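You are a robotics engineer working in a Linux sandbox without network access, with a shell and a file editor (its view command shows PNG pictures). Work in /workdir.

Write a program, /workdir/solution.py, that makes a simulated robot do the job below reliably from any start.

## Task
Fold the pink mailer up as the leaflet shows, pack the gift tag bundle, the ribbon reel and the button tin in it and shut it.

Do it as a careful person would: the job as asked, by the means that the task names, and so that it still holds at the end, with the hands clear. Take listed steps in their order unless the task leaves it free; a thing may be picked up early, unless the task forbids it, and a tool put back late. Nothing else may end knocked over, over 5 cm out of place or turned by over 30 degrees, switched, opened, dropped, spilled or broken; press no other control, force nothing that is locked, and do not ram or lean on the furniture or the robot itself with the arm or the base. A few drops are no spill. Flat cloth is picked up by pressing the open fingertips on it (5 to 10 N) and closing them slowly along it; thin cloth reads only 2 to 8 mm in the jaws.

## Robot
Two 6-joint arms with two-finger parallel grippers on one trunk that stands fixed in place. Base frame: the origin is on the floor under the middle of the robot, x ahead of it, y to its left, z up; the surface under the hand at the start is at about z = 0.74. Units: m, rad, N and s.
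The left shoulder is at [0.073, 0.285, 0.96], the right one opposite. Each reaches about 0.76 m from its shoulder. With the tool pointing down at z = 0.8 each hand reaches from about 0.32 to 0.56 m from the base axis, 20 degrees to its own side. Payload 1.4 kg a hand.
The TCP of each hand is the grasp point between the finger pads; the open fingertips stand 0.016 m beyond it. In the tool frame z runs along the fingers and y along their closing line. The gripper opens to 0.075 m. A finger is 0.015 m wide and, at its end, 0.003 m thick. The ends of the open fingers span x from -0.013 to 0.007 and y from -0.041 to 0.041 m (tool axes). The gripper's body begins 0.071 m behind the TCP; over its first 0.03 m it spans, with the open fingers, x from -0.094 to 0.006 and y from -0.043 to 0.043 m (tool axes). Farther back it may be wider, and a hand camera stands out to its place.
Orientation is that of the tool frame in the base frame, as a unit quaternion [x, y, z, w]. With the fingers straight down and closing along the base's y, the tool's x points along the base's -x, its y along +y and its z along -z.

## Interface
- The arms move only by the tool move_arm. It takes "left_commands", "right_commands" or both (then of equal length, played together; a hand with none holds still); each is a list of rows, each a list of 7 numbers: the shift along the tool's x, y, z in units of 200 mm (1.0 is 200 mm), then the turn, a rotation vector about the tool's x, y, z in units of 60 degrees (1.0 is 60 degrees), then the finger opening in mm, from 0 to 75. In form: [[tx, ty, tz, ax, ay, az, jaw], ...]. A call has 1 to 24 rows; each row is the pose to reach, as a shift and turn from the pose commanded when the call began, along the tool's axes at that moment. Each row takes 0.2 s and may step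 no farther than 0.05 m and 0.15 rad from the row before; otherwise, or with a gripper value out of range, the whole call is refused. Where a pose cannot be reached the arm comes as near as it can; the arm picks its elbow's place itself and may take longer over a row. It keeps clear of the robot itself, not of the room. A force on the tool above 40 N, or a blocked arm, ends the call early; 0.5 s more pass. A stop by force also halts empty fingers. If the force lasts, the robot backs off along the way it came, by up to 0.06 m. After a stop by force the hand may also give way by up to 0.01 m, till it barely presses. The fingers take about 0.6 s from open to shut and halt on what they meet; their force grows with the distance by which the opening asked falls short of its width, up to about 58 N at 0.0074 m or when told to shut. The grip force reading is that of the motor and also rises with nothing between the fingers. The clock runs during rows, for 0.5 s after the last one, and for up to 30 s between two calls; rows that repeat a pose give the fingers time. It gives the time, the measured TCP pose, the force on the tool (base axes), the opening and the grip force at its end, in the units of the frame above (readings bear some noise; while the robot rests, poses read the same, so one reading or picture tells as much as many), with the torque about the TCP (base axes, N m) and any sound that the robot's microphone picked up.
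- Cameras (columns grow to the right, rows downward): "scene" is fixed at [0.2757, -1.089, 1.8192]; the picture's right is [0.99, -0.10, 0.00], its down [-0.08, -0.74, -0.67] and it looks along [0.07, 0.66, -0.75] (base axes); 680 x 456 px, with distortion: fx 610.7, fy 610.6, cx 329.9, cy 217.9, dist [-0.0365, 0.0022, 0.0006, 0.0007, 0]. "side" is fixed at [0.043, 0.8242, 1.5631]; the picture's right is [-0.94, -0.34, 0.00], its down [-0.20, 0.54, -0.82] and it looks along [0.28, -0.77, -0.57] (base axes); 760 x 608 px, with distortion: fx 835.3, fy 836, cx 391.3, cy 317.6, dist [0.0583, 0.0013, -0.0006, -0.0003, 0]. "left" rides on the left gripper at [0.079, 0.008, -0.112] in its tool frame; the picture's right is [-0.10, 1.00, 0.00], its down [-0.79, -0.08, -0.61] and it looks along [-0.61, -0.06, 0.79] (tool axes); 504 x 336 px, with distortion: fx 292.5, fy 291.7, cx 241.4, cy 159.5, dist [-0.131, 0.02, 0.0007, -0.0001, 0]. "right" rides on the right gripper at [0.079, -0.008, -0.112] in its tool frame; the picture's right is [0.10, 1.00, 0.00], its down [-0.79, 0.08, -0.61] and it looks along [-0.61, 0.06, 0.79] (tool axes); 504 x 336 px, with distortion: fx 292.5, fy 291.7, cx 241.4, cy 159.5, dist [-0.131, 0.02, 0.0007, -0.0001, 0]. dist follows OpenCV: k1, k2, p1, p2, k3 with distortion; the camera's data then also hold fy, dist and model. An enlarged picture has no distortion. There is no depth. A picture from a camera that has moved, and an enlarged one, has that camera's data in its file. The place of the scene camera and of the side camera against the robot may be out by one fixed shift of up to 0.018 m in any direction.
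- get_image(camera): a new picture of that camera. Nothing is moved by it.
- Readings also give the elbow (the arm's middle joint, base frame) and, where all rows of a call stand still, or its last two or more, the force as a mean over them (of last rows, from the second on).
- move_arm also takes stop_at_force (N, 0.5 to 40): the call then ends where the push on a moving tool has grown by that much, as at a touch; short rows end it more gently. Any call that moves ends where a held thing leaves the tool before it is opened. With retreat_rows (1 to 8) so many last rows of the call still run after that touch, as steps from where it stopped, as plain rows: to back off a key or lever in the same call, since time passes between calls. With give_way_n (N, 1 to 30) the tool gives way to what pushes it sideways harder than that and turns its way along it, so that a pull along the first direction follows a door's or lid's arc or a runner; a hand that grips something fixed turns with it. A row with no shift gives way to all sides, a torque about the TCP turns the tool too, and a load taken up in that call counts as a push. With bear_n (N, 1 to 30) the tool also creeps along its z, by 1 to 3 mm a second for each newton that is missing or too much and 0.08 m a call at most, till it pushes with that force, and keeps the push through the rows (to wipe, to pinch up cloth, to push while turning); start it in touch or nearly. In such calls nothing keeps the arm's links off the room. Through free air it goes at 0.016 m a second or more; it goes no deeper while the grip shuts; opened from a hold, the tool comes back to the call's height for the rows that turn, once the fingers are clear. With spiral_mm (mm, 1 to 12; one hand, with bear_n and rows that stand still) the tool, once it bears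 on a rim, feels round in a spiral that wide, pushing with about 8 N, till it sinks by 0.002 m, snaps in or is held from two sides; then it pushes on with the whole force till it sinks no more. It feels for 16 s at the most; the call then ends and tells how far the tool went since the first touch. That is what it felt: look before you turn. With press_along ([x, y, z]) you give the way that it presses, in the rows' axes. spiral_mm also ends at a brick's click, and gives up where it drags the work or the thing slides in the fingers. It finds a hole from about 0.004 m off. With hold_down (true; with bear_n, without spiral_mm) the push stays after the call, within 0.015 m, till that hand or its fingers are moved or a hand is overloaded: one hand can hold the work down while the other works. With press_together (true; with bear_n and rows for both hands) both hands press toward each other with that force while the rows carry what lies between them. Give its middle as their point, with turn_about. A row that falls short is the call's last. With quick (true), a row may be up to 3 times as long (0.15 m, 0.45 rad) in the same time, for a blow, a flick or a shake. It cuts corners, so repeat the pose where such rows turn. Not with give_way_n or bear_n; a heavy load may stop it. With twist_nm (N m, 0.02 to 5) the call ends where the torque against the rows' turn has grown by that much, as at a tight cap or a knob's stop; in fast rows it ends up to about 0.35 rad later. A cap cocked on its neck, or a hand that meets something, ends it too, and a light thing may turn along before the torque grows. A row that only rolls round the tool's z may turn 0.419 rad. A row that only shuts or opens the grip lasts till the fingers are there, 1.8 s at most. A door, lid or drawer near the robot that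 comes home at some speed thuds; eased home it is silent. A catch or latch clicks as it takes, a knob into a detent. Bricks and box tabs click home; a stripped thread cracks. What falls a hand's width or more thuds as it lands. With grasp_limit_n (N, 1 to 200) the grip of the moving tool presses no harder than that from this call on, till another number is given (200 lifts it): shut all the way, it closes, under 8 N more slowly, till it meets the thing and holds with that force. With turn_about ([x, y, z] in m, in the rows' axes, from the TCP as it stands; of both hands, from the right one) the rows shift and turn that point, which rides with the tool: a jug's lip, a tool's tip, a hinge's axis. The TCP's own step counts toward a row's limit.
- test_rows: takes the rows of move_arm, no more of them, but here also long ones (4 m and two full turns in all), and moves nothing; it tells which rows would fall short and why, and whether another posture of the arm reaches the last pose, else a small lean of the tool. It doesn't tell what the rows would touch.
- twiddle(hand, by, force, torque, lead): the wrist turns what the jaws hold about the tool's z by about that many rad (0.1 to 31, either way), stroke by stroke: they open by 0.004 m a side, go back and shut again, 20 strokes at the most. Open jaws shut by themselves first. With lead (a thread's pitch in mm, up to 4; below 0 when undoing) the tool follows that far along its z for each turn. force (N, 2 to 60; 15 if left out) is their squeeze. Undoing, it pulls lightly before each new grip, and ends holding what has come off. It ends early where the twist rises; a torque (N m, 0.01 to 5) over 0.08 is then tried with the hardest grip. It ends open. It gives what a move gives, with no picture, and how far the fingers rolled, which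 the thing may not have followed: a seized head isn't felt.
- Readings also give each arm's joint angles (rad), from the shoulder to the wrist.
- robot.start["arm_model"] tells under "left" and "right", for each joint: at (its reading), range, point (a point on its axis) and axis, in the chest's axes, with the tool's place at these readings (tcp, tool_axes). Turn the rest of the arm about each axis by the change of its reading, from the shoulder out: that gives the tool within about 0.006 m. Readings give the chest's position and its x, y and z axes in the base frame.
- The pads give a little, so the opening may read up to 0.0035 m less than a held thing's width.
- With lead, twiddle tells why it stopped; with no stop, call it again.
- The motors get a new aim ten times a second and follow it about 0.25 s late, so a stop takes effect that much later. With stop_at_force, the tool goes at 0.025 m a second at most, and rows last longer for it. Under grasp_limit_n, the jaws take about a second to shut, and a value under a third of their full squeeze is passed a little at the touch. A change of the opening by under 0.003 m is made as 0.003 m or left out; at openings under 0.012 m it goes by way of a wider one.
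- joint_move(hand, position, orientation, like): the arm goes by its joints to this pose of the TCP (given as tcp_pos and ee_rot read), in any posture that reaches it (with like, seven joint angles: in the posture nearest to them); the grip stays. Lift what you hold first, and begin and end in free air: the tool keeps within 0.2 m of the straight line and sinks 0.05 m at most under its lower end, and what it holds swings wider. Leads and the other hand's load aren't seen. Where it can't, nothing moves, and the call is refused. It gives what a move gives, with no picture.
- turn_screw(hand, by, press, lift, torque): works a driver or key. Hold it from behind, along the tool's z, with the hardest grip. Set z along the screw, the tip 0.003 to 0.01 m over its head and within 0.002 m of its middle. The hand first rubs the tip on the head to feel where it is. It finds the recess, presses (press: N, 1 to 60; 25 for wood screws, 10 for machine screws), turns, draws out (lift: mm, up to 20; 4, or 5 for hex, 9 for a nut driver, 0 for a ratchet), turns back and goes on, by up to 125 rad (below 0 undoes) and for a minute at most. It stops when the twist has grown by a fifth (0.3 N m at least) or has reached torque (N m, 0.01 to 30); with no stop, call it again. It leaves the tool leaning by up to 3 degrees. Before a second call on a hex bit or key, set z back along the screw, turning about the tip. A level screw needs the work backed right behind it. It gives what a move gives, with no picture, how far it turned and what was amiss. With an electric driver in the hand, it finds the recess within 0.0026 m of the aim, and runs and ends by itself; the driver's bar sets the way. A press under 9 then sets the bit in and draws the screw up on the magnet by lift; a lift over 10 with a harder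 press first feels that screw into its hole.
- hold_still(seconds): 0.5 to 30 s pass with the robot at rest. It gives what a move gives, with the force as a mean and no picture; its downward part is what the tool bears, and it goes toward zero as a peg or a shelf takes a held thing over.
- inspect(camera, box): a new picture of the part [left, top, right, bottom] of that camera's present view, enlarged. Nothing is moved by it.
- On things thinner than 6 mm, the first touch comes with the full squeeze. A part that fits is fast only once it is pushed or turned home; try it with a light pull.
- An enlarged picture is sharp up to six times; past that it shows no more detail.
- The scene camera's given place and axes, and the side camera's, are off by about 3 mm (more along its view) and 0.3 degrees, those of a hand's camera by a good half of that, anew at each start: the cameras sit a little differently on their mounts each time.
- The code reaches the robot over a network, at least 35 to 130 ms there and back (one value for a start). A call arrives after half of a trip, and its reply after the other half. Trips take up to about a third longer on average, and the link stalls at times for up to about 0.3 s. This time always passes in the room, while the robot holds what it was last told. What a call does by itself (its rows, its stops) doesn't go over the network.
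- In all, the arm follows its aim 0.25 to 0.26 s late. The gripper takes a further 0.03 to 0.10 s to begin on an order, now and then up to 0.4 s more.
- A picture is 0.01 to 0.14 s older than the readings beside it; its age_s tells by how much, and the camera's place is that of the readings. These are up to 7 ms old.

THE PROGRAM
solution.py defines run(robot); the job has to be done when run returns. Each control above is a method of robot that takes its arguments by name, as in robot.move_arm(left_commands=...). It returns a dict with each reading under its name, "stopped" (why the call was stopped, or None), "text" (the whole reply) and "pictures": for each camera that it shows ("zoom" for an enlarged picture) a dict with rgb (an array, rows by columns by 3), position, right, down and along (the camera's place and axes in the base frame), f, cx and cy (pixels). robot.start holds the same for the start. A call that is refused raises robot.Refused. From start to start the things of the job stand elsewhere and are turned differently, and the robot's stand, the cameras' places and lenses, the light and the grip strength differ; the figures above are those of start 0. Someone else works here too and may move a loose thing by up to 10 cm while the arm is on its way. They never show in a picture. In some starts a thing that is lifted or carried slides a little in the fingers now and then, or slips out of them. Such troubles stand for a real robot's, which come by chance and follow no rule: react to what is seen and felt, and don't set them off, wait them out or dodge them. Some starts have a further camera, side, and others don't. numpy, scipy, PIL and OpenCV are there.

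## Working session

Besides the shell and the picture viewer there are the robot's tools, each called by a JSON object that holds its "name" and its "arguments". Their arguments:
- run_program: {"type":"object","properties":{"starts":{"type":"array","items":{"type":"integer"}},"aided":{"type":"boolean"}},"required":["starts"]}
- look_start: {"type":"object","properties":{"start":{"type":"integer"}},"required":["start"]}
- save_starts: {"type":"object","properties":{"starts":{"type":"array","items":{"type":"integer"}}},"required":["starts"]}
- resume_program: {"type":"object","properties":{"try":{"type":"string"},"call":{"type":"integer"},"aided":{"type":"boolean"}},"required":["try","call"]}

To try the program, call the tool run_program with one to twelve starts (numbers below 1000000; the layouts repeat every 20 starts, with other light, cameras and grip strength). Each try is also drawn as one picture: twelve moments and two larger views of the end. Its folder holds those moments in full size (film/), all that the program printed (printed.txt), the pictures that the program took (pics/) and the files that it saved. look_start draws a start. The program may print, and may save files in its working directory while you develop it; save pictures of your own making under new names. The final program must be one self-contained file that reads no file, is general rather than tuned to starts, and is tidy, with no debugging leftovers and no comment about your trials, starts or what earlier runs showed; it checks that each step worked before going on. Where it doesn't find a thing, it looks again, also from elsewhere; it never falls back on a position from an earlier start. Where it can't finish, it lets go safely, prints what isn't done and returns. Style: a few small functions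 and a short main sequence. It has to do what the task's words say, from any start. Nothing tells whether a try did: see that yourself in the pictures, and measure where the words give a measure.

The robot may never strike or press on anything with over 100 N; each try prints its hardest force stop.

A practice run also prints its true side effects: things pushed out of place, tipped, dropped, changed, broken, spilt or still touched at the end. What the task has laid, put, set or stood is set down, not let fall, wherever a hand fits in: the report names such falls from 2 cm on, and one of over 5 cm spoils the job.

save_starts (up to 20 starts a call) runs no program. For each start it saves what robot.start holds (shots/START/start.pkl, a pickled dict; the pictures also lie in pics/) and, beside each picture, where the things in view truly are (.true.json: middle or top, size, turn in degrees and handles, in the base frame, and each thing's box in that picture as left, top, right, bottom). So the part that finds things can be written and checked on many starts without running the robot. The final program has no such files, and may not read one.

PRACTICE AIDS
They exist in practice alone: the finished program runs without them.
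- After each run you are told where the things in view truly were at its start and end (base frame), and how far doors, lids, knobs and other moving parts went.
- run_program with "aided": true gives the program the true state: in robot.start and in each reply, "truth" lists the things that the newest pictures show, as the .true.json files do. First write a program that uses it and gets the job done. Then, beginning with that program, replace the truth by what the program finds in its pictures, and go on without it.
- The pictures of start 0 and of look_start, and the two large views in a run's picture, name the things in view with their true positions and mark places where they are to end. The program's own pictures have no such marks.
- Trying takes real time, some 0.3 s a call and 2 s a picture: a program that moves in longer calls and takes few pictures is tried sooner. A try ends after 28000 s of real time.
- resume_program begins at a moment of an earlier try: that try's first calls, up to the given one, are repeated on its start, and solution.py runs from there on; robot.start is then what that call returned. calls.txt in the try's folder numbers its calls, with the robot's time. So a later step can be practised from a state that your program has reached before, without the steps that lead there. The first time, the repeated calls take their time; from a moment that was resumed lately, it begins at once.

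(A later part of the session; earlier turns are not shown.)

{"name": "run_program", "arguments": {"starts": [211,212,213,214,215,216,217,218,219,228,229,230], "aided": true}}

```text
start 211: the program ran to its end; ended at 882 s after 621 calls; force stops 0; side effects: none; picture: runs/099_start211/film.png
truly, at the start (base frame, m): pink mailer middle [0.339, -0.037, 0.741], turned -82.0 degrees; gift tag bundle middle [0.522, 0.272, 0.748], turned -171.0 degrees; pink mailer inside top [0.343, -0.037, 0.743], turned -82.0 degrees; ribbon reel middle [0.521, -0.421, 0.748], turned 140.0 degrees; button tin middle [0.308, -0.31, 0.748], turned 10.0 degrees; pink mailer right inner wall middle [0.364, -0.214, 0.741], turned to 0.0 degrees (shut 90.0, open 0.0); pink mailer left front ear middle [0.247, 0.063, 0.741], turned to -0.0 degrees (shut 90.0, open 0.0); pink mailer right wall top middle [0.36, -0.186, 0.741], turned to -0.0 degrees (shut 90.0, open 0.0); pink mailer left outer wall middle [0.322, 0.082, 0.741], turned to -0.0 degrees (shut 90.0, open 0.0); pink mailer right outer wall middle [0.356, -0.156, 0.741], turned to -0.0 degrees (shut 90.0, open 0.0); pink mailer left wall top middle [0.317, 0.111, 0.741], turned to -0.0 degrees (shut 90.0, open 0.0); pink mailer left inner wall middle [0.313, 0.14, 0.741], turned to 0.0 degrees (shut 90.0, open 0.0); pink mailer right front ear middle [0.279, -0.159, 0.741], turned to -0.0 degrees (shut 90.0, open 0.0); pink mailer front wall middle [0.262, -0.048, 0.741], turned to 0.0 degrees (shut 90.0, open 0.0); pink mailer right back ear middle [0.43, -0.137, 0.741], turned to 0.0 degrees (shut 90.0, open 0.0); pink mailer left back ear middle [0.399, 0.085, 0.741], turned to 0.0 degrees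 (shut 90.0, open 0.0)
truly, at the end (base frame, m): pink mailer middle [0.469, -0.009, 0.741], turned -93.0 degrees; gift tag bundle middle [0.454, -0.009, 0.751], turned 177.0 degrees; ribbon reel middle [0.461, 0.042, 0.751], turned -135.0 degrees; button tin middle [0.451, -0.059, 0.751], turned 65.0 degrees; pink mailer right wall top middle [0.465, -0.099, 0.795], turned to 90.4 degrees (shut 90.0, open 0.0); pink mailer right lid wing middle [0.464, -0.089, 0.809], turned to 97.3 degrees (shut 90.0, open 0.0); pink mailer left wall top middle [0.473, 0.081, 0.794], turned to 91.6 degrees (shut 90.0, open 0.0); pink mailer left lid wing middle [0.471, 0.071, 0.809], turned to 96.3 degrees (shut 90.0, open 0.0); pink mailer right outer wall middle [0.465, -0.103, 0.768], turned to 89.5 degrees (shut 90.0, open 0.0); pink mailer left outer wall middle [0.473, 0.084, 0.768], turned to 89.5 degrees (shut 90.0, open 0.0); pink mailer right inner wall middle [0.465, -0.096, 0.769], turned to 88.8 degrees (shut 90.0, open 0.0); pink mailer left inner wall middle [0.473, 0.077, 0.769], turned to 87.6 degrees (shut 90.0, open 0.0); pink mailer tuck flap middle [0.42, -0.007, 0.842], turned to 68.4 degrees (shut 90.0, open 0.0); pink mailer lid middle [0.479, -0.01, 0.824], turned to 52.2 degrees (shut 90.0, open 0.0); pink mailer front wall middle [0.418, -0.007, 0.768], turned to 90.8 degrees (shut 90.0, open 0.0); pink mailer back wall middle [0.52, -0.012, 0.768], turned to 91.2 degrees (shut 90.0, open 0.0)
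truly, parts that move: pink mailer right inner wall turns from 90 (shut) to 0 (open) degrees: 0 at the start, 0 to 106.8 on the way, 88.8 at the end; pink mailer left front ear turns from 90 (shut) to 0 (open) degrees: -0 at the start, -50.4 to 161 on the way, 89.4 at the end; pink mailer right wall top turns from 90 (shut) to 0 (open) degrees: -0 at the start, -0 to 99.1 on the way, 90.4 at the end; pink mailer left outer wall turns from 90 (shut) to 0 (open) degrees: -0 at the start, -0 to 90.5 on the way, 89.5 at the end; pink mailer right outer wall turns from 90 (shut) to 0 (open) degrees: -0 at the start, -0.1 to 90.5 on the way, 89.5 at the end; pink mailer left wall top turns from 90 (shut) to 0 (open) degrees: -0 at the start, -0 to 99.3 on the way, 91.6 at the end; pink mailer left inner wall turns from 90 (shut) to 0 (open) degrees: 0 at the start, 0 to 110.5 on the way, 87.6 at the end; pink mailer right front ear turns from 90 (shut) to 0 (open) degrees: -0 at the start, -50.4 to 160.9 on the way, 89.4 at the end
FAILED the lid does not stay shut @ shut/shut

start 212: the program ran to its end; ended at 845 s after 553 calls; force stops 0; side effects: none; picture: runs/099_start212/film.png
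truly, at the start (base frame, m): pink mailer middle [0.432, 0.024, 0.741], turned -67.0 degrees; gift tag bundle middle [0.373, 0.3, 0.748], turned -13.0 degrees; pink mailer inside top [0.435, 0.025, 0.743], turned -67.0 degrees; ribbon reel middle [0.617, -0.293, 0.748], turned -128.0 degrees; button tin middle [0.396, -0.285, 0.748], turned -16.0 degrees; pink mailer left front ear middle [0.317, 0.097, 0.741], turned to -0.0 degrees (shut 90.0, open 0.0); pink mailer right front ear middle [0.406, -0.11, 0.741], turned to -0.0 degrees (shut 90.0, open 0.0); pink mailer left wall top middle [0.372, 0.162, 0.741], turned to -0.0 degrees (shut 90.0, open 0.0); pink mailer left inner wall middle [0.361, 0.188, 0.741], turned to -0.0 degrees (shut 90.0, open 0.0); pink mailer left outer wall middle [0.384, 0.134, 0.741], turned to -0.0 degrees (shut 90.0, open 0.0); pink mailer right inner wall middle [0.502, -0.14, 0.741], turned to 0.0 degrees (shut 90.0, open 0.0); pink mailer right wall top middle [0.491, -0.114, 0.741], turned to -0.0 degrees (shut 90.0, open 0.0); pink mailer right outer wall middle [0.479, -0.086, 0.741], turned to -0.0 degrees (shut 90.0, open 0.0); pink mailer left back ear middle [0.458, 0.157, 0.741], turned to 0.0 degrees (shut 90.0, open 0.0); pink mailer front wall middle [0.36, -0.007, 0.741], turned to 0.0 degrees (shut 90.0, open 0.0); pink mailer back wall middle [0.503, 0.055, 0.741], turned to -0.0 degrees (shut 90.0, open 0.0)
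truly, at the end (base frame, m): pink mailer middle [0.449, -0.003, 0.741], turned -91.0 degrees; pink mailer right wall top middle [0.447, -0.093, 0.795], turned to 84.2 degrees (shut 90.0, open 0.0); pink mailer left wall top middle [0.451, 0.087, 0.795], turned to 83.9 degrees (shut 90.0, open 0.0); pink mailer right outer wall middle [0.447, -0.096, 0.768], turned to 89.5 degrees (shut 90.0, open 0.0); pink mailer left outer wall middle [0.451, 0.091, 0.768], turned to 89.5 degrees (shut 90.0, open 0.0); pink mailer right inner wall middle [0.447, -0.089, 0.769], turned to 95.0 degrees (shut 90.0, open 0.0); pink mailer left inner wall middle [0.45, 0.084, 0.77], turned to 95.2 degrees (shut 90.0, open 0.0); pink mailer right lid wing middle [0.448, -0.082, 0.773], turned to 97.5 degrees (shut 90.0, open 0.0); pink mailer left lid wing middle [0.451, 0.078, 0.773], turned to 94.9 degrees (shut 90.0, open 0.0); pink mailer lid middle [0.449, -0.003, 0.792], turned to 91.2 degrees (shut 90.0, open 0.0); pink mailer front wall middle [0.397, -0.002, 0.768], turned to 89.1 degrees (shut 90.0, open 0.0); pink mailer tuck flap middle [0.4, -0.002, 0.767], turned to 88.3 degrees (shut 90.0, open 0.0); pink mailer back wall middle [0.5, -0.004, 0.768], turned to 91.4 degrees (shut 90.0, open 0.0); mailer leaflet middle [0.793, 0.02, 0.873], turned -90.0 degrees; ball of twine middle [0.813, 0.405, 0.775], turned -90.0 degrees
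truly, parts that move: pink mailer left front ear turns from 90 (shut) to 0 (open) degrees: -0 at the start, -51.2 to 162 on the way, 89.4 at the end; pink mailer right front ear turns from 90 (shut) to 0 (open) degrees: -0 at the start, -51.2 to 161.5 on the way, 89.4 at the end; pink mailer left wall top turns from 90 (shut) to 0 (open) degrees: -0 at the start, -0 to 99.3 on the way, 83.9 at the end; pink mailer left inner wall turns from 90 (shut) to 0 (open) degrees: -0 at the start, -0 to 107.1 on the way, 95.2 at the end; pink mailer left outer wall turns from 90 (shut) to 0 (open) degrees: -0 at the start, -0 to 90.5 on the way, 89.5 at the end; pink mailer right inner wall turns from 90 (shut) to 0 (open) degrees: 0 at the start, 0 to 108.4 on the way, 95 at the end; pink mailer right wall top turns from 90 (shut) to 0 (open) degrees: -0 at the start, -0 to 99 on the way, 84.2 at the end; pink mailer right outer wall turns from 90 (shut) to 0 (open) degrees: -0 at the start, -0.9 to 90.5 on the way, 89.5 at the end
done

start 213: the program ran to its end; ended at 798 s after 539 calls; force stops 0; side effects: none; picture: runs/099_start213/film.png
truly, at the start (base frame, m): pink mailer middle [0.382, 0.0, 0.741], turned -118.0 degrees; gift tag bundle middle [0.508, 0.306, 0.748], turned 60.0 degrees; pink mailer inside top [0.386, -0.002, 0.743], turned -118.0 degrees; ribbon reel middle [0.377, -0.276, 0.748], turned -35.0 degrees; button tin middle [0.462, -0.257, 0.748], turned 83.0 degrees; pink mailer right back ear middle [0.397, -0.135, 0.741], turned to 0.0 degrees (shut 90.0, open 0.0); pink mailer front wall middle [0.314, 0.037, 0.741], turned to 0.0 degrees (shut 90.0, open 0.0); pink mailer right wall top middle [0.311, -0.132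, 0.741], turned to 0.0 degrees (shut 90.0, open 0.0); pink mailer right inner wall middle [0.297, -0.158, 0.741], turned to 0.0 degrees (shut 90.0, open 0.0); pink mailer right outer wall middle [0.325, -0.106, 0.741], turned to -0.0 degrees (shut 90.0, open 0.0); pink mailer left front ear middle [0.368, 0.135, 0.741], turned to -0.0 degrees (shut 90.0, open 0.0); pink mailer right lid wing middle [0.471, -0.163, 0.741], turned to 0.0 degrees (shut 90.0, open 0.0); pink mailer left outer wall middle [0.439, 0.105, 0.741], turned to -0.0 degrees (shut 90.0, open 0.0); pink mailer right front ear middle [0.262, -0.063, 0.741], turned to -0.0 degrees (shut 90.0, open 0.0); pink mailer left wall top middle [0.453, 0.132, 0.741], turned to -0.0 degrees (shut 90.0, open 0.0); pink mailer back wall middle [0.451, -0.037, 0.741], turned to -0.0 degrees (shut 90.0, open 0.0)
truly, at the end (base frame, m): pink mailer middle [0.438, -0.005, 0.741], turned -87.0 degrees; pink mailer right wall top middle [0.443, -0.095, 0.794], turned to 94.3 degrees (shut 90.0, open 0.0); pink mailer left wall top middle [0.434, 0.085, 0.795], turned to 84.1 degrees (shut 90.0, open 0.0); pink mailer right outer wall middle [0.443, -0.098, 0.768], turned to 89.5 degrees (shut 90.0, open 0.0); pink mailer left outer wall middle [0.434, 0.089, 0.768], turned to 89.5 degrees (shut 90.0, open 0.0); pink mailer left front ear middle [0.404, 0.084, 0.767], turned to 89.4 degrees (shut 90.0, open 0.0); pink mailer right inner wall middle [0.442, -0.091, 0.768], turned to 84.9 degrees (shut 90.0, open 0.0); pink mailer left inner wall middle [0.434, 0.081, 0.77], turned to 95.1 degrees (shut 90.0, open 0.0); pink mailer right lid wing middle [0.442, -0.084, 0.773], turned to 97.1 degrees (shut 90.0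, open 0.0); pink mailer left lid wing middle [0.435, 0.075, 0.774], turned to 97.0 degrees (shut 90.0, open 0.0); pink mailer lid middle [0.439, -0.005, 0.792], turned to 90.9 degrees (shut 90.0, open 0.0); pink mailer tuck flap middle [0.389, -0.007, 0.767], turned to 88.6 degrees (shut 90.0, open 0.0); pink mailer front wall middle [0.386, -0.007, 0.768], turned to 89.1 degrees (shut 90.0, open 0.0); pink mailer back wall middle [0.489, -0.002, 0.768], turned to 91.4 degrees (shut 90.0, open 0.0); mailer leaflet middle [0.749, 0.005, 0.873], turned -90.0 degrees; tape dispenser middle [0.778, -0.37, 0.776], turned -76.0 degrees
truly, parts that move: pink mailer right back ear turns from 90 (shut) to 0 (open) degrees: 0 at the start, -20.2 to 159.5 on the way, 89.4 at the end; pink mailer front wall turns from 90 (shut) to 0 (open) degrees: 0 at the start, 0 to 153.9 on the way, 89.1 at the end; pink mailer right wall top turns from 90 (shut) to 0 (open) degrees: 0 at the start, 0 to 98.9 on the way, 94.3 at the end; pink mailer right inner wall turns from 90 (shut) to 0 (open) degrees: 0 at the start, -0.1 to 104.5 on the way, 84.9 at the end; pink mailer right outer wall turns from 90 (shut) to 0 (open) degrees: -0 at the start, -0.6 to 90.5 on the way, 89.5 at the end; pink mailer left front ear turns from 90 (shut) to 0 (open) degrees: -0 at the start, -50 to 158.9 on the way, 89.4 at the end; pink mailer right lid wing turns from 90 (shut) to 0 (open) degrees: 0 at the start, 0 to 172 on the way, 97.1 at the end; pink mailer left outer wall turns from 90 (shut) to 0 (open) degrees: -0 at the start, -0 to 90.5 on the way, 89.5 at the end
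done

start 214: the program ran to its end; ended at 837 s after 513 calls; force stops 0; side effects: none; picture: runs/099_start214/film.png
truly, at the start (base frame, m): pink mailer middle [0.426, -0.118, 0.741], turned -80.0 degrees; gift tag bundle middle [0.508, 0.2, 0.748], turned -51.0 degrees; pink mailer inside top [0.43, -0.117, 0.743], turned -80.0 degrees; ribbon reel middle [0.472, -0.445, 0.748], turned 38.0 degrees; button tin middle [0.36, -0.365, 0.748], turned -28.0 degrees; pink mailer left front ear middle [0.332, -0.02, 0.741], turned to -0.0 degrees (shut 90.0, open 0.0); pink mailer left wall top middle [0.401, 0.03, 0.741], turned to -0.0 degrees (shut 90.0, open 0.0); pink mailer left outer wall middle [0.406, 0.001, 0.741], turned to -0.0 degrees (shut 90.0, open 0.0); pink mailer left inner wall middle [0.396, 0.059, 0.741], turned to -0.0 degrees (shut 90.0, open 0.0); pink mailer front wall middle [0.349, -0.131, 0.741], turned to 0.0 degrees (shut 90.0, open 0.0); pink mailer right front ear middle [0.369, -0.241, 0.741], turned to -0.0 degrees (shut 90.0, open 0.0); pink mailer left back ear middle [0.483, 0.006, 0.741], turned to 0.0 degrees (shut 90.0, open 0.0); pink mailer right outer wall middle [0.446, -0.236, 0.741], turned to -0.0 degrees (shut 90.0, open 0.0); pink mailer right wall top middle [0.451, -0.265, 0.741], turned to -0.0 degrees (shut 90.0, open 0.0); pink mailer right inner wall middle [0.455, -0.294, 0.741], turned to 0.0 degrees (shut 90.0, open 0.0); pink mailer back wall middle [0.503, -0.105, 0.741], turned to -0.0 degrees (shut 90.0, open 0.0)
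truly, at the end (base frame, m): pink mailer middle [0.443, 0.0, 0.741], turned -89.0 degrees; gift tag bundle middle [0.445, 0.003, 0.751], turned -1.0 degrees; pink mailer inside top [0.447, 0.0, 0.743], turned -89.0 degrees; ribbon reel middle [0.436, 0.048, 0.751], turned 135.0 degrees; button tin middle [0.441, -0.041, 0.751], turned 63.0 degrees; pink mailer right wall top middle [0.445, -0.09, 0.795], turned to 87.5 degrees (shut 90.0, open 0.0); pink mailer left wall top middle [0.442, 0.09, 0.795], turned to 85.3 degrees (shut 90.0, open 0.0); pink mailer right outer wall middle [0.445, -0.094, 0.768], turned to 89.5 degrees (shut 90.0, open 0.0); pink mailer right front ear middle [0.415, -0.091, 0.767], turned to 89.4 degrees (shut 90.0, open 0.0); pink mailer left outer wall middle [0.442, 0.093, 0.768], turned to 89.5 degrees (shut 90.0, open 0.0); pink mailer left front ear middle [0.412, 0.09, 0.767], turned to 89.4 degrees (shut 90.0, open 0.0); pink mailer right inner wall middle [0.445, -0.086, 0.769], turned to 91.7 degrees (shut 90.0, open 0.0); pink mailer left inner wall middle [0.442, 0.086, 0.769], turned to 93.9 degrees (shut 90.0, open 0.0); pink mailer right lid wing middle [0.445, -0.079, 0.774], turned to 98.0 degrees (shut 90.0, open 0.0); pink mailer left lid wing middle [0.442, 0.079, 0.774], turned to 98.2 degrees (shut 90.0, open 0.0); pink mailer right back ear middle [0.473, -0.09, 0.766], turned to 89.4 degrees (shut 90.0, open 0.0)
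truly, parts that move: pink mailer left front ear turns from 90 (shut) to 0 (open) degrees: -0 at the start, -50.2 to 158.3 on the way, 89.4 at the end; pink mailer left wall top turns from 90 (shut) to 0 (open) degrees: -0 at the start, -0.2 to 98.9 on the way, 85.3 at the end; pink mailer left outer wall turns from 90 (shut) to 0 (open) degrees: -0 at the start, -0 to 90.5 on the way, 89.5 at the end; pink mailer left inner wall turns from 90 (shut) to 0 (open) degrees: -0 at the start, -0 to 109.4 on the way, 93.9 at the end; pink mailer front wall turns from 90 (shut) to 0 (open) degrees: 0 at the start, 0 to 154 on the way, 89 at the end; pink mailer right front ear turns from 90 (shut) to 0 (open) degrees: -0 at the start, -50.2 to 162.1 on the way, 89.4 at the end; pink mailer left back ear turns from 90 (shut) to 0 (open) degrees: 0 at the start, -36.3 to 156.8 on the way, 89.4 at the end; pink mailer right outer wall turns from 90 (shut) to 0 (open) degrees: -0 at the start, -1.1 to 90.3 on the way, 89.5 at the end
done

start 215: the program ran to its end; ended at 837 s after 550 calls; force stops 0; side effects: none; picture: runs/099_start215/film.png
truly, at the start (base frame, m): pink mailer middle [0.335, 0.102, 0.741], turned -80.0 degrees; gift tag bundle middle [0.433, 0.305, 0.748], turned 99.0 degrees; pink mailer inside top [0.339, 0.102, 0.743], turned -80.0 degrees; ribbon reel middle [0.457, -0.144, 0.748], turned 95.0 degrees; button tin middle [0.476, -0.279, 0.748], turned 139.0 degrees; pink mailer left outer wall middle [0.314, 0.22, 0.741], turned to -0.0 degrees (shut 90.0, open 0.0); pink mailer front wall middle [0.259, 0.088, 0.741], turned to -0.0 degrees (shut 90.0, open 0.0); pink mailer right front ear middle [0.279, -0.022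, 0.741], turned to -0.0 degrees (shut 90.0, open 0.0); pink mailer left front ear middle [0.24, 0.199, 0.741], turned to -0.0 degrees (shut 90.0, open 0.0); pink mailer left wall top middle [0.309, 0.249, 0.741], turned to 0.0 degrees (shut 90.0, open 0.0); pink mailer right inner wall middle [0.366, -0.075, 0.741], turned to 0.0 degrees (shut 90.0, open 0.0); pink mailer right wall top middle [0.361, -0.046, 0.741], turned to -0.0 degrees (shut 90.0, open 0.0); pink mailer back wall middle [0.412, 0.115, 0.741], turned to -0.0 degrees (shut 90.0, open 0.0); pink mailer left back ear middle [0.391, 0.225, 0.741], turned to 0.0 degrees (shut 90.0, open 0.0); pink mailer right outer wall middle [0.356, -0.017, 0.741], turned to -0.0 degrees (shut 90.0, open 0.0); pink mailer left inner wall middle [0.304, 0.278, 0.741], turned to 0.0 degrees (shut 90.0, open 0.0)
truly, at the end (base frame, m): pink mailer middle [0.451, -0.002, 0.741], turned -89.0 degrees; gift tag bundle middle [0.46, -0.009, 0.751], turned 172.0 degrees; pink mailer inside top [0.455, -0.002, 0.743], turned -89.0 degrees; pink mailer left wall top middle [0.449, 0.088, 0.795], turned to 81.1 degrees (shut 90.0, open 0.0); pink mailer right wall top middle [0.453, -0.092, 0.795], turned to 83.5 degrees (shut 90.0, open 0.0); pink mailer left outer wall middle [0.449, 0.091, 0.768], turned to 89.5 degrees (shut 90.0, open 0.0); pink mailer right outer wall middle [0.453, -0.096, 0.768], turned to 89.5 degrees (shut 90.0, open 0.0); pink mailer left front ear middle [0.419, 0.087, 0.767], turned to 89.4 degrees (shut 90.0, open 0.0); pink mailer right front ear middle [0.423, -0.093, 0.767], turned to 89.4 degrees (shut 90.0, open 0.0); pink mailer left inner wall middle [0.449, 0.084, 0.77], turned to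 98.0 degrees (shut 90.0, open 0.0); pink mailer right inner wall middle [0.453, -0.089, 0.77], turned to 95.7 degrees (shut 90.0, open 0.0); pink mailer left lid wing middle [0.45, 0.078, 0.774], turned to 96.7 degrees (shut 90.0, open 0.0); pink mailer right lid wing middle [0.453, -0.082, 0.774], turned to 97.2 degrees (shut 90.0, open 0.0); pink mailer left back ear middle [0.477, 0.089, 0.766], turned to 89.5 degrees (shut 90.0, open 0.0); pink mailer right back ear middle [0.482, -0.092, 0.766], turned to 89.5 degrees (shut 90.0, open 0.0); pink mailer lid middle [0.451, -0.002, 0.792], turned to 90.9 degrees (shut 90.0, open 0.0)
truly, parts that move: pink mailer left outer wall turns from 90 (shut) to 0 (open) degrees: -0 at the start, -0 to 90.4 on the way, 89.5 at the end; pink mailer front wall turns from 90 (shut) to 0 (open) degrees: -0 at the start, -0 to 154 on the way, 89.1 at the end; pink mailer right front ear turns from 90 (shut) to 0 (open) degrees: -0 at the start, -50.3 to 157.9 on the way, 89.4 at the end; pink mailer left front ear turns from 90 (shut) to 0 (open) degrees: -0 at the start, -50.3 to 164.4 on the way, 89.4 at the end; pink mailer left wall top turns from 90 (shut) to 0 (open) degrees: 0 at the start, 0 to 99.3 on the way, 81.1 at the end; pink mailer right inner wall turns from 90 (shut) to 0 (open) degrees: 0 at the start, -0.3 to 108 on the way, 95.7 at the end; pink mailer right wall top turns from 90 (shut) to 0 (open) degrees: -0 at the start, -0.5 to 98.9 on the way, 83.5 at the end; pink mailer back wall turns from 90 (shut) to 0 (open) degrees: -0 at the start, -0 to 150.1 on the way, 91.4 at the end
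done

start 216: the program ran to its end; ended at 874 s after 599 calls; force stops 0; side effects: none; picture: runs/099_start216/film.png
truly, at the start (base frame, m): pink mailer middle [0.388, -0.094, 0.741], turned -91.0 degrees; gift tag bundle middle [0.528, 0.182, 0.748], turned -65.0 degrees; pink mailer inside top [0.392, -0.094, 0.743], turned -91.0 degrees; ribbon reel middle [0.42, -0.431, 0.748], turned 16.0 degrees; button tin middle [0.571, -0.375, 0.748], turned -22.0 degrees; pink mailer right inner wall middle [0.384, -0.273, 0.741], turned to 0.0 degrees (shut 90.0, open 0.0); pink mailer right wall top middle [0.385, -0.244, 0.741], turned to -0.0 degrees (shut 90.0, open 0.0); pink mailer right front ear middle [0.309, -0.204, 0.741], turned to -0.0 degrees (shut 90.0, open 0.0); pink mailer right outer wall middle [0.385, -0.214, 0.741], turned to -0.0 degrees (shut 90.0, open 0.0); pink mailer right back ear middle [0.462, -0.208, 0.741], turned to 0.0 degrees (shut 90.0, open 0.0); pink mailer front wall middle [0.311, -0.092, 0.741], turned to 0.0 degrees (shut 90.0, open 0.0); pink mailer right lid wing middle [0.541, -0.199, 0.741], turned to 0.0 degrees (shut 90.0, open 0.0); pink mailer back wall middle [0.467, -0.096, 0.741], turned to -0.0 degrees (shut 90.0, open 0.0); pink mailer lid middle [0.543, -0.098, 0.741], turned to -0.0 degrees (shut 90.0, open 0.0); pink mailer left front ear middle [0.315, 0.02, 0.741], turned to -0.0 degrees (shut 90.0, open 0.0); pink mailer left outer wall middle [0.392, 0.026, 0.741], turned to -0.0 degrees (shut 90.0, open 0.0)
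truly, at the end (base frame, m): pink mailer middle [0.428, -0.002, 0.741], turned -89.0 degrees; pink mailer left wall top middle [0.426, 0.088, 0.795], turned to 84.9 degrees (shut 90.0, open 0.0); pink mailer right wall top middle [0.43, -0.092, 0.795], turned to 82.9 degrees (shut 90.0, open 0.0); pink mailer left outer wall middle [0.426, 0.091, 0.768], turned to 89.5 degrees (shut 90.0, open 0.0); pink mailer right outer wall middle [0.43, -0.096, 0.768], turned to 89.5 degrees (shut 90.0, open 0.0); pink mailer left front ear middle [0.397, 0.087, 0.767], turned to 89.4 degrees (shut 90.0, open 0.0); pink mailer left inner wall middle [0.426, 0.084, 0.769], turned to 94.3 degrees (shut 90.0, open 0.0); pink mailer right inner wall middle [0.43, -0.089, 0.77], turned to 96.2 degrees (shut 90.0, open 0.0); pink mailer left lid wing middle [0.427, 0.077, 0.773], turned to 97.2 degrees (shut 90.0, open 0.0); pink mailer right lid wing middle [0.43, -0.082, 0.773], turned to 97.5 degrees (shut 90.0, open 0.0); pink mailer lid middle [0.428, -0.002, 0.792], turned to 91.3 degrees (shut 90.0, open 0.0); pink mailer front wall middle [0.376, -0.003, 0.768], turned to 89.2 degrees (shut 90.0, open 0.0); pink mailer tuck flap middle [0.379, -0.003, 0.767], turned to 88.2 degrees (shut 90.0, open 0.0); pink mailer back wall middle [0.479, -0.001, 0.768], turned to 91.3 degrees (shut 90.0, open 0.0); mailer leaflet middle [0.742, -0.104, 0.873], turned -93.0 degrees; ball of twine middle [0.763, 0.305, 0.775], turned -90.0 degrees
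truly, parts that move: pink mailer right inner wall turns from 90 (shut) to 0 (open) degrees: 0 at the start, 0 to 103.3 on the way, 96.2 at the end; pink mailer right wall top turns from 90 (shut) to 0 (open) degrees: -0 at the start, -0 to 98.5 on the way, 82.9 at the end; pink mailer right front ear turns from 90 (shut) to 0 (open) degrees: -0 at the start, -49.8 to 162.1 on the way, 89.4 at the end; pink mailer right outer wall turns from 90 (shut) to 0 (open) degrees: -0 at the start, -0.7 to 90.5 on the way, 89.5 at the end; pink mailer right back ear turns from 90 (shut) to 0 (open) degrees: 0 at the start, -20.8 to 155.1 on the way, 89.4 at the end; pink mailer front wall turns from 90 (shut) to 0 (open) degrees: 0 at the start, 0 to 153.9 on the way, 89.2 at the end; pink mailer right lid wing turns from 90 (shut) to 0 (open) degrees: 0 at the start, 0 to 172 on the way, 97.5 at the end; pink mailer back wall turns from 90 (shut) to 0 (open) degrees: -0 at the start, -0 to 149 on the way, 91.3 at the end
done

start 217: the program ran to its end; ended at 880 s after 627 calls; force stops 0; side effects: none; picture: runs/099_start217/film.png
truly, at the start (base frame, m): pink mailer middle [0.398, 0.02, 0.741], turned -106.0 degrees; gift tag bundle middle [0.631, 0.214, 0.748], turned 74.0 degrees; pink mailer inside top [0.402, 0.019, 0.743], turned -106.0 degrees; ribbon reel middle [0.407, -0.301, 0.748], turned -34.0 degrees; button tin middle [0.663, -0.326, 0.748], turned 83.0 degrees; pink mailer front wall middle [0.323, 0.041, 0.741], turned to 0.0 degrees (shut 90.0, open 0.0); pink mailer left front ear middle [0.355, 0.149, 0.741], turned to -0.0 degrees (shut 90.0, open 0.0); pink mailer right inner wall middle [0.35, -0.152, 0.741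], turned to -0.0 degrees (shut 90.0, open 0.0); pink mailer right wall top middle [0.358, -0.124, 0.741], turned to -0.0 degrees (shut 90.0, open 0.0); pink mailer left outer wall middle [0.43, 0.136, 0.741], turned to -0.0 degrees (shut 90.0, open 0.0); pink mailer right outer wall middle [0.366, -0.096, 0.741], turned to -0.0 degrees (shut 90.0, open 0.0); pink mailer left wall top middle [0.438, 0.164, 0.741], turned to -0.0 degrees (shut 90.0, open 0.0); pink mailer right front ear middle [0.294, -0.067, 0.741], turned to -0.0 degrees (shut 90.0, open 0.0); pink mailer left inner wall middle [0.446, 0.192, 0.741], turned to -0.0 degrees (shut 90.0, open 0.0); pink mailer right back ear middle [0.442, -0.109, 0.741], turned to 0.0 degrees (shut 90.0, open 0.0); pink mailer back wall middle [0.473, -0.001, 0.741], turned to -0.0 degrees (shut 90.0, open 0.0)
truly, at the end (base frame, m): pink mailer middle [0.438, -0.002, 0.741], turned -90.0 degrees; pink mailer right wall top middle [0.439, -0.092, 0.795], turned to 82.3 degrees (shut 90.0, open 0.0); pink mailer left wall top middle [0.438, 0.088, 0.795], turned to 83.5 degrees (shut 90.0, open 0.0); pink mailer right outer wall middle [0.439, -0.095, 0.768], turned to 89.5 degrees (shut 90.0, open 0.0); pink mailer left outer wall middle [0.438, 0.092, 0.768], turned to 89.5 degrees (shut 90.0, open 0.0); pink mailer right front ear middle [0.41, -0.092, 0.767], turned to 89.4 degrees (shut 90.0, open 0.0); pink mailer left front ear middle [0.408, 0.088, 0.767], turned to 89.4 degrees (shut 90.0, open 0.0); pink mailer right inner wall middle [0.439, -0.088, 0.77], turned to 96.9 degrees (shut 90.0, open 0.0); pink mailer left inner wall middle [0.438, 0.085, 0.77], turned to 95.7 degrees (shut 90.0, open 0.0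); pink mailer right lid wing middle [0.44, -0.081, 0.773], turned to 97.4 degrees (shut 90.0, open 0.0); pink mailer left lid wing middle [0.438, 0.078, 0.773], turned to 97.6 degrees (shut 90.0, open 0.0); pink mailer lid middle [0.439, -0.002, 0.792], turned to 91.3 degrees (shut 90.0, open 0.0); pink mailer front wall middle [0.387, -0.002, 0.768], turned to 89.2 degrees (shut 90.0, open 0.0); pink mailer tuck flap middle [0.39, -0.002, 0.767], turned to 88.2 degrees (shut 90.0, open 0.0); pink mailer back wall middle [0.489, -0.001, 0.768], turned to 91.3 degrees (shut 90.0, open 0.0); mailer leaflet middle [0.794, -0.006, 0.873], turned -90.0 degrees
truly, parts that move: pink mailer front wall turns from 90 (shut) to 0 (open) degrees: 0 at the start, 0 to 154.2 on the way, 89.2 at the end; pink mailer left front ear turns from 90 (shut) to 0 (open) degrees: -0 at the start, -51.1 to 161.6 on the way, 89.4 at the end; pink mailer right inner wall turns from 90 (shut) to 0 (open) degrees: -0 at the start, -0 to 108.2 on the way, 96.9 at the end; pink mailer right wall top turns from 90 (shut) to 0 (open) degrees: -0 at the start, -0 to 98.7 on the way, 82.3 at the end; pink mailer left outer wall turns from 90 (shut) to 0 (open) degrees: -0 at the start, -0 to 90.5 on the way, 89.5 at the end; pink mailer right outer wall turns from 90 (shut) to 0 (open) degrees: -0 at the start, -0.6 to 90.5 on the way, 89.5 at the end; pink mailer left wall top turns from 90 (shut) to 0 (open) degrees: -0 at the start, -0 to 98.9 on the way, 83.5 at the end; pink mailer right front ear turns from 90 (shut) to 0 (open) degrees: -0 at the start, -51.1 to 158.2 on the way, 89.4 at the end
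done

start 218: the program ran to its end; ended at 856 s after 543 calls; force stops 0; side effects: none; picture: runs/099_start218/film.png
truly, at the start (base frame, m): pink mailer middle [0.274, 0.033, 0.741], turned -74.0 degrees; gift tag bundle middle [0.354, 0.294, 0.748], turned 140.0 degrees; pink mailer inside top [0.278, 0.034, 0.743], turned -74.0 degrees; ribbon reel middle [0.241, -0.234, 0.748], turned 152.0 degrees; button tin middle [0.258, -0.353, 0.748], turned 28.0 degrees; pink mailer right inner wall middle [0.325, -0.138, 0.741], turned to 0.0 degrees (shut 90.0, open 0.0); pink mailer right wall top middle [0.316, -0.11, 0.741], turned to -0.0 degrees (shut 90.0, open 0.0); pink mailer right outer wall middle [0.308, -0.082, 0.741], turned to -0.0 degrees (shut 90.0, open 0.0); pink mailer right front ear middle [0.232, -0.096, 0.741], turned to -0.0 degrees (shut 90.0, open 0.0); pink mailer right back ear middle [0.379, -0.053, 0.741], turned to 0.0 degrees (shut 90.0, open 0.0); pink mailer front wall middle [0.2, 0.012, 0.741], turned to 0.0 degrees (shut 90.0, open 0.0); pink mailer back wall middle [0.349, 0.055, 0.741], turned to -0.0 degrees (shut 90.0, open 0.0); pink mailer left outer wall middle [0.241, 0.149, 0.741], turned to -0.0 degrees (shut 90.0, open 0.0); pink mailer left front ear middle [0.169, 0.12, 0.741], turned to -0.0 degrees (shut 90.0, open 0.0); pink mailer left back ear middle [0.316, 0.163, 0.741], turned to 0.0 degrees (shut 90.0, open 0.0); pink mailer left wall top middle [0.232, 0.177, 0.741], turned to -0.0 degrees (shut 90.0, open 0.0)
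truly, at the end (base frame, m): pink mailer middle [0.416, -0.007, 0.741], turned -90.0 degrees; gift tag bundle middle [0.415, -0.008, 0.751], turned 177.0 degrees; pink mailer inside top [0.42, -0.007, 0.743], turned -90.0 degrees; ribbon reel middle [0.408, 0.042, 0.751], turned -117.0 degrees; button tin middle [0.409, -0.056, 0.751], turned 167.0 degrees; pink mailer right wall top middle [0.415, -0.097, 0.794], turned to 93.6 degrees (shut 90.0, open 0.0); pink mailer left wall top middle [0.416, 0.083, 0.795], turned to 81.6 degrees (shut 90.0, open 0.0); pink mailer right outer wall middle [0.415, -0.101, 0.768], turned to 89.5 degrees (shut 90.0, open 0.0); pink mailer left outer wall middle [0.416, 0.086, 0.768], turned to 89.5 degrees (shut 90.0, open 0.0); pink mailer right front ear middle [0.386, -0.097, 0.767], turned to 89.4 degrees (shut 90.0, open 0.0); pink mailer left front ear middle [0.387, 0.083, 0.767], turned to 89.4 degrees (shut 90.0, open 0.0); pink mailer right inner wall middle [0.415, -0.093, 0.768], turned to 85.6 degrees (shut 90.0, open 0.0); pink mailer left inner wall middle [0.416, 0.079, 0.77], turned to 97.6 degrees (shut 90.0, open 0.0); pink mailer right lid wing middle [0.416, -0.086, 0.774], turned to 98.1 degrees (shut 90.0, open 0.0); pink mailer left lid wing middle [0.416, 0.073, 0.773], turned to 95.7 degrees (shut 90.0, open 0.0); pink mailer right back ear middle [0.444, -0.097, 0.766], turned to 89.4 degrees (shut 90.0, open 0.0)
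truly, parts that move: pink mailer right inner wall turns from 90 (shut) to 0 (open) degrees: 0 at the start, 0 to 110.2 on the way, 85.6 at the end; pink mailer right wall top turns from 90 (shut) to 0 (open) degrees: -0 at the start, -0 to 98.4 on the way, 93.6 at the end; pink mailer right outer wall turns from 90 (shut) to 0 (open) degrees: -0 at the start, -0.7 to 90.5 on the way, 89.5 at the end; pink mailer right front ear turns from 90 (shut) to 0 (open) degrees: -0 at the start, -50.7 to 158.4 on the way, 89.4 at the end; pink mailer right back ear turns from 90 (shut) to 0 (open) degrees: 0 at the start, -21.5 to 157.6 on the way, 89.4 at the end; pink mailer front wall turns from 90 (shut) to 0 (open) degrees: 0 at the start, 0 to 154.1 on the way, 89 at the end; pink mailer back wall turns from 90 (shut) to 0 (open) degrees: -0 at the start, -0 to 149.3 on the way, 91.4 at the end; pink mailer left outer wall turns from 90 (shut) to 0 (open) degrees: -0 at the start, -0 to 90.4 on the way, 89.5 at the end
done

start 219: the program ran to its end; ended at 876 s after 574 calls; force stops 0; side effects: none; picture: runs/099_start219/film.png
truly, at the start (base frame, m): pink mailer middle [0.366, 0.072, 0.741], turned -89.0 degrees; gift tag bundle middle [0.468, 0.291, 0.748], turned 164.0 degrees; pink mailer inside top [0.37, 0.072, 0.743], turned -89.0 degrees; ribbon reel middle [0.29, -0.251, 0.748], turned -34.0 degrees; button tin middle [0.565, -0.272, 0.748], turned -165.0 degrees; pink mailer front wall middle [0.288, 0.071, 0.741], turned to 0.0 degrees (shut 90.0, open 0.0); pink mailer right inner wall middle [0.369, -0.107, 0.741], turned to 0.0 degrees (shut 90.0, open 0.0); pink mailer right wall top middle [0.368, -0.078, 0.741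], turned to -0.0 degrees (shut 90.0, open 0.0); pink mailer left front ear middle [0.288, 0.183, 0.741], turned to -0.0 degrees (shut 90.0, open 0.0); pink mailer left outer wall middle [0.364, 0.192, 0.741], turned to -0.0 degrees (shut 90.0, open 0.0); pink mailer right outer wall middle [0.368, -0.048, 0.741], turned to -0.0 degrees (shut 90.0, open 0.0); pink mailer back wall middle [0.444, 0.073, 0.741], turned to -0.0 degrees (shut 90.0, open 0.0); pink mailer left wall top middle [0.364, 0.222, 0.741], turned to -0.0 degrees (shut 90.0, open 0.0); pink mailer right front ear middle [0.291, -0.041, 0.741], turned to -0.0 degrees (shut 90.0, open 0.0); pink mailer right back ear middle [0.444, -0.039, 0.741], turned to 0.0 degrees (shut 90.0, open 0.0); pink mailer left back ear middle [0.441, 0.185, 0.741], turned to 0.0 degrees (shut 90.0, open 0.0)
truly, at the end (base frame, m): pink mailer middle [0.432, 0.0, 0.741], turned -88.0 degrees; ribbon reel middle [0.424, 0.045, 0.751], turned 13.0 degrees; button tin middle [0.429, -0.046, 0.751], turned -76.0 degrees; pink mailer left wall top middle [0.429, 0.09, 0.795], turned to 83.2 degrees (shut 90.0, open 0.0); pink mailer right wall top middle [0.434, -0.091, 0.795], turned to 87.4 degrees (shut 90.0, open 0.0); pink mailer left outer wall middle [0.429, 0.093, 0.768], turned to 89.5 degrees (shut 90.0, open 0.0); pink mailer right outer wall middle [0.434, -0.094, 0.768], turned to 89.5 degrees (shut 90.0, open 0.0); pink mailer left front ear middle [0.399, 0.089, 0.767], turned to 89.4 degrees (shut 90.0, open 0.0); pink mailer right front ear middle [0.404, -0.091, 0.767], turned to 89.4 degrees (shut 90.0, open 0.0); pink mailer left inner wall middle [0.429, 0.086, 0.77], turned to 96.0 degrees (shut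 90.0, open 0.0); pink mailer right inner wall middle [0.434, -0.087, 0.769], turned to 91.9 degrees (shut 90.0, open 0.0); pink mailer left lid wing middle [0.43, 0.079, 0.774], turned to 97.7 degrees (shut 90.0, open 0.0); pink mailer right lid wing middle [0.434, -0.08, 0.773], turned to 97.3 degrees (shut 90.0, open 0.0); pink mailer left back ear middle [0.458, 0.09, 0.766], turned to 89.5 degrees (shut 90.0, open 0.0); pink mailer lid middle [0.432, 0.0, 0.792], turned to 90.9 degrees (shut 90.0, open 0.0); pink mailer tuck flap middle [0.383, -0.002, 0.767], turned to 88.6 degrees (shut 90.0, open 0.0)
truly, parts that move: pink mailer front wall turns from 90 (shut) to 0 (open) degrees: 0 at the start, 0 to 154.5 on the way, 89 at the end; pink mailer right inner wall turns from 90 (shut) to 0 (open) degrees: 0 at the start, -0.1 to 103.9 on the way, 91.9 at the end; pink mailer right wall top turns from 90 (shut) to 0 (open) degrees: -0 at the start, -0 to 99.2 on the way, 87.4 at the end; pink mailer left front ear turns from 90 (shut) to 0 (open) degrees: -0 at the start, -52 to 160.7 on the way, 89.4 at the end; pink mailer left outer wall turns from 90 (shut) to 0 (open) degrees: -0 at the start, -0 to 90.5 on the way, 89.5 at the end; pink mailer right outer wall turns from 90 (shut) to 0 (open) degrees: -0 at the start, -0.7 to 90.5 on the way, 89.5 at the end; pink mailer back wall turns from 90 (shut) to 0 (open) degrees: -0 at the start, -0.1 to 149.7 on the way, 91.4 at the end; pink mailer left wall top turns from 90 (shut) to 0 (open) degrees: -0 at the start, -0 to 99.2 on the way, 83.2 at the end
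done

start 228: the program ran to its end; ended at 819 s after 519 calls; force stops 0; side effects: none; picture: runs/099_start228/film.png
truly, at the start (base frame, m): pink mailer middle [0.397, -0.025, 0.741], turned -80.0 degrees; gift tag bundle middle [0.633, 0.28, 0.748], turned -7.0 degrees; pink mailer inside top [0.401, -0.024, 0.743], turned -80.0 degrees; ribbon reel middle [0.592, -0.249, 0.748], turned -82.0 degrees; button tin middle [0.41, -0.328, 0.748], turned -14.0 degrees; pink mailer left front ear middle [0.302, 0.072, 0.741], turned to -0.0 degrees (shut 90.0, open 0.0); pink mailer left wall top middle [0.37, 0.122, 0.741], turned to -0.0 degrees (shut 90.0, open 0.0); pink mailer left outer wall middle [0.376, 0.093, 0.741], turned to -0.0 degrees (shut 90.0, open 0.0); pink mailer left inner wall middle [0.365, 0.151, 0.741], turned to 0.0 degrees (shut 90.0, open 0.0); cage door middle [0.433, -0.643, 0.8], turned -90.0 degrees; pink mailer left back ear middle [0.452, 0.099, 0.741], turned to 0.0 degrees (shut 90.0, open 0.0); pink mailer front wall middle [0.32, -0.039, 0.741], turned to 0.0 degrees (shut 90.0, open 0.0); cage side middle [0.493, -0.643, 0.8], turned -90.0 degrees; pink mailer back wall middle [0.474, -0.011, 0.741], turned to -0.0 degrees (shut 90.0, open 0.0); pink mailer left lid wing middle [0.532, 0.102, 0.741], turned to 0.0 degrees (shut 90.0, open 0.0); cage side middle [0.553, -0.643, 0.8], turned -90.0 degrees
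truly, at the end (base frame, m): pink mailer middle [0.442, -0.002, 0.741], turned -88.0 degrees; gift tag bundle middle [0.44, 0.0, 0.751], turned 2.0 degrees; pink mailer inside top [0.446, -0.002, 0.743], turned -88.0 degrees; ribbon reel middle [0.433, 0.045, 0.751], turned 9.0 degrees; pink mailer right wall top middle [0.446, -0.092, 0.795], turned to 84.3 degrees (shut 90.0, open 0.0); pink mailer left wall top middle [0.439, 0.088, 0.795], turned to 83.9 degrees (shut 90.0, open 0.0); pink mailer right outer wall middle [0.446, -0.095, 0.768], turned to 89.5 degrees (shut 90.0, open 0.0); pink mailer right front ear middle [0.417, -0.093, 0.767], turned to 89.4 degrees (shut 90.0, open 0.0); pink mailer left outer wall middle [0.439, 0.092, 0.768], turned to 89.5 degrees (shut 90.0, open 0.0); pink mailer right inner wall middle [0.446, -0.088, 0.769], turned to 94.8 degrees (shut 90.0, open 0.0); pink mailer left front ear middle [0.409, 0.087, 0.767], turned to 89.4 degrees (shut 90.0, open 0.0); pink mailer right lid wing middle [0.446, -0.081, 0.773], turned to 98.0 degrees (shut 90.0, open 0.0); pink mailer left inner wall middle [0.439, 0.085, 0.77], turned to 95.3 degrees (shut 90.0, open 0.0); pink mailer right back ear middle [0.475, -0.091, 0.766], turned to 89.4 degrees (shut 90.0, open 0.0); pink mailer left lid wing middle [0.44, 0.078, 0.773], turned to 97.1 degrees (shut 90.0, open 0.0); pink mailer left back ear middle [0.467, 0.089, 0.766], turned to 89.4 degrees (shut 90.0, open 0.0)
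truly, parts that move: pink mailer left front ear turns from 90 (shut) to 0 (open) degrees: -0 at the start, -54.7 to 160.2 on the way, 89.4 at the end; pink mailer left wall top turns from 90 (shut) to 0 (open) degrees: -0 at the start, -0 to 99.1 on the way, 83.9 at the end; pink mailer left outer wall turns from 90 (shut) to 0 (open) degrees: -0 at the start, -0 to 90.4 on the way, 89.5 at the end; pink mailer left inner wall turns from 90 (shut) to 0 (open) degrees: 0 at the start, 0 to 109.4 on the way, 95.3 at the end; pink mailer left back ear turns from 90 (shut) to 0 (open) degrees: 0 at the start, -36.9 to 152.7 on the way, 89.4 at the end; pink mailer front wall turns from 90 (shut) to 0 (open) degrees: 0 at the start, 0 to 153.5 on the way, 89.1 at the end; pink mailer back wall turns from 90 (shut) to 0 (open) degrees: -0 at the start, -0 to 149.6 on the way, 91.3 at the end; pink mailer left lid wing turns from 90 (shut) to 0 (open) degrees: 0 at the start, -21.9 to 172 on the way, 97.1 at the end
done

start 229: the program ran to its end; ended at 861 s after 551 calls; force stops 0; side effects: none; picture: runs/099_start229/film.png
truly, at the start (base frame, m): pink mailer middle [0.492, 0.074, 0.741], turned -134.0 degrees; gift tag bundle middle [0.577, 0.423, 0.748], turned -75.0 degrees; pink mailer inside top [0.494, 0.071, 0.743], turned -134.0 degrees; ribbon reel middle [0.42, -0.248, 0.748], turned -19.0 degrees; button tin middle [0.509, -0.257, 0.748], turned -154.0 degrees; pink mailer right inner wall middle [0.368, -0.055, 0.741], turned to 0.0 degrees (shut 90.0, open 0.0); pink mailer right wall top middle [0.388, -0.034, 0.741], turned to -0.0 degrees (shut 90.0, open 0.0); pink mailer right back ear middle [0.469, -0.06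, 0.741], turned to 0.0 degrees (shut 90.0, open 0.0); pink mailer right outer wall middle [0.408, -0.013, 0.741], turned to -0.0 degrees (shut 90.0, open 0.0); pink mailer right lid wing middle [0.533, -0.107, 0.741], turned to 0.0 degrees (shut 90.0, open 0.0); pink mailer right front ear middle [0.359, 0.046, 0.741], turned to -0.0 degrees (shut 90.0, open 0.0); pink mailer front wall middle [0.436, 0.128, 0.741], turned to 0.0 degrees (shut 90.0, open 0.0); pink mailer back wall middle [0.548, 0.02, 0.741], turned to -0.0 degrees (shut 90.0, open 0.0); pink mailer left front ear middle [0.514, 0.208, 0.741], turned to -0.0 degrees (shut 90.0, open 0.0); pink mailer lid middle [0.603, -0.033, 0.741], turned to -0.0 degrees (shut 90.0, open 0.0); pink mailer tuck flap middle [0.655, -0.084, 0.741], turned to -0.0 degrees (shut 90.0, open 0.0)
truly, at the end (base frame, m): pink mailer middle [0.464, 0.0, 0.741], turned -87.0 degrees; gift tag bundle middle [0.472, -0.001, 0.751], turned 0.0 degrees; pink mailer inside top [0.468, 0.0, 0.743], turned -87.0 degrees; ribbon reel middle [0.458, 0.044, 0.751], turned 83.0 degrees; button tin middle [0.466, -0.045, 0.751], turned -67.0 degrees; pink mailer right wall top middle [0.468, -0.09, 0.795], turned to 82.5 degrees (shut 90.0, open 0.0); pink mailer left wall top middle [0.46, 0.09, 0.795], turned to 83.0 degrees (shut 90.0, open 0.0); pink mailer right outer wall middle [0.468, -0.094, 0.768], turned to 89.5 degrees (shut 90.0, open 0.0); pink mailer left outer wall middle [0.46, 0.093, 0.768], turned to 89.5 degrees (shut 90.0, open 0.0); pink mailer right front ear middle [0.438, -0.092, 0.767], turned to 89.4 degrees (shut 90.0, open 0.0); pink mailer left front ear middle [0.431, 0.088, 0.767], turned to 89.4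 degrees (shut 90.0, open 0.0); pink mailer right inner wall middle [0.468, -0.087, 0.77], turned to 96.6 degrees (shut 90.0, open 0.0); pink mailer left inner wall middle [0.46, 0.086, 0.77], turned to 96.2 degrees (shut 90.0, open 0.0); pink mailer right lid wing middle [0.468, -0.08, 0.773], turned to 97.5 degrees (shut 90.0, open 0.0); pink mailer left lid wing middle [0.461, 0.079, 0.774], turned to 97.5 degrees (shut 90.0, open 0.0); pink mailer right back ear middle [0.497, -0.089, 0.766], turned to 89.5 degrees (shut 90.0, open 0.0)
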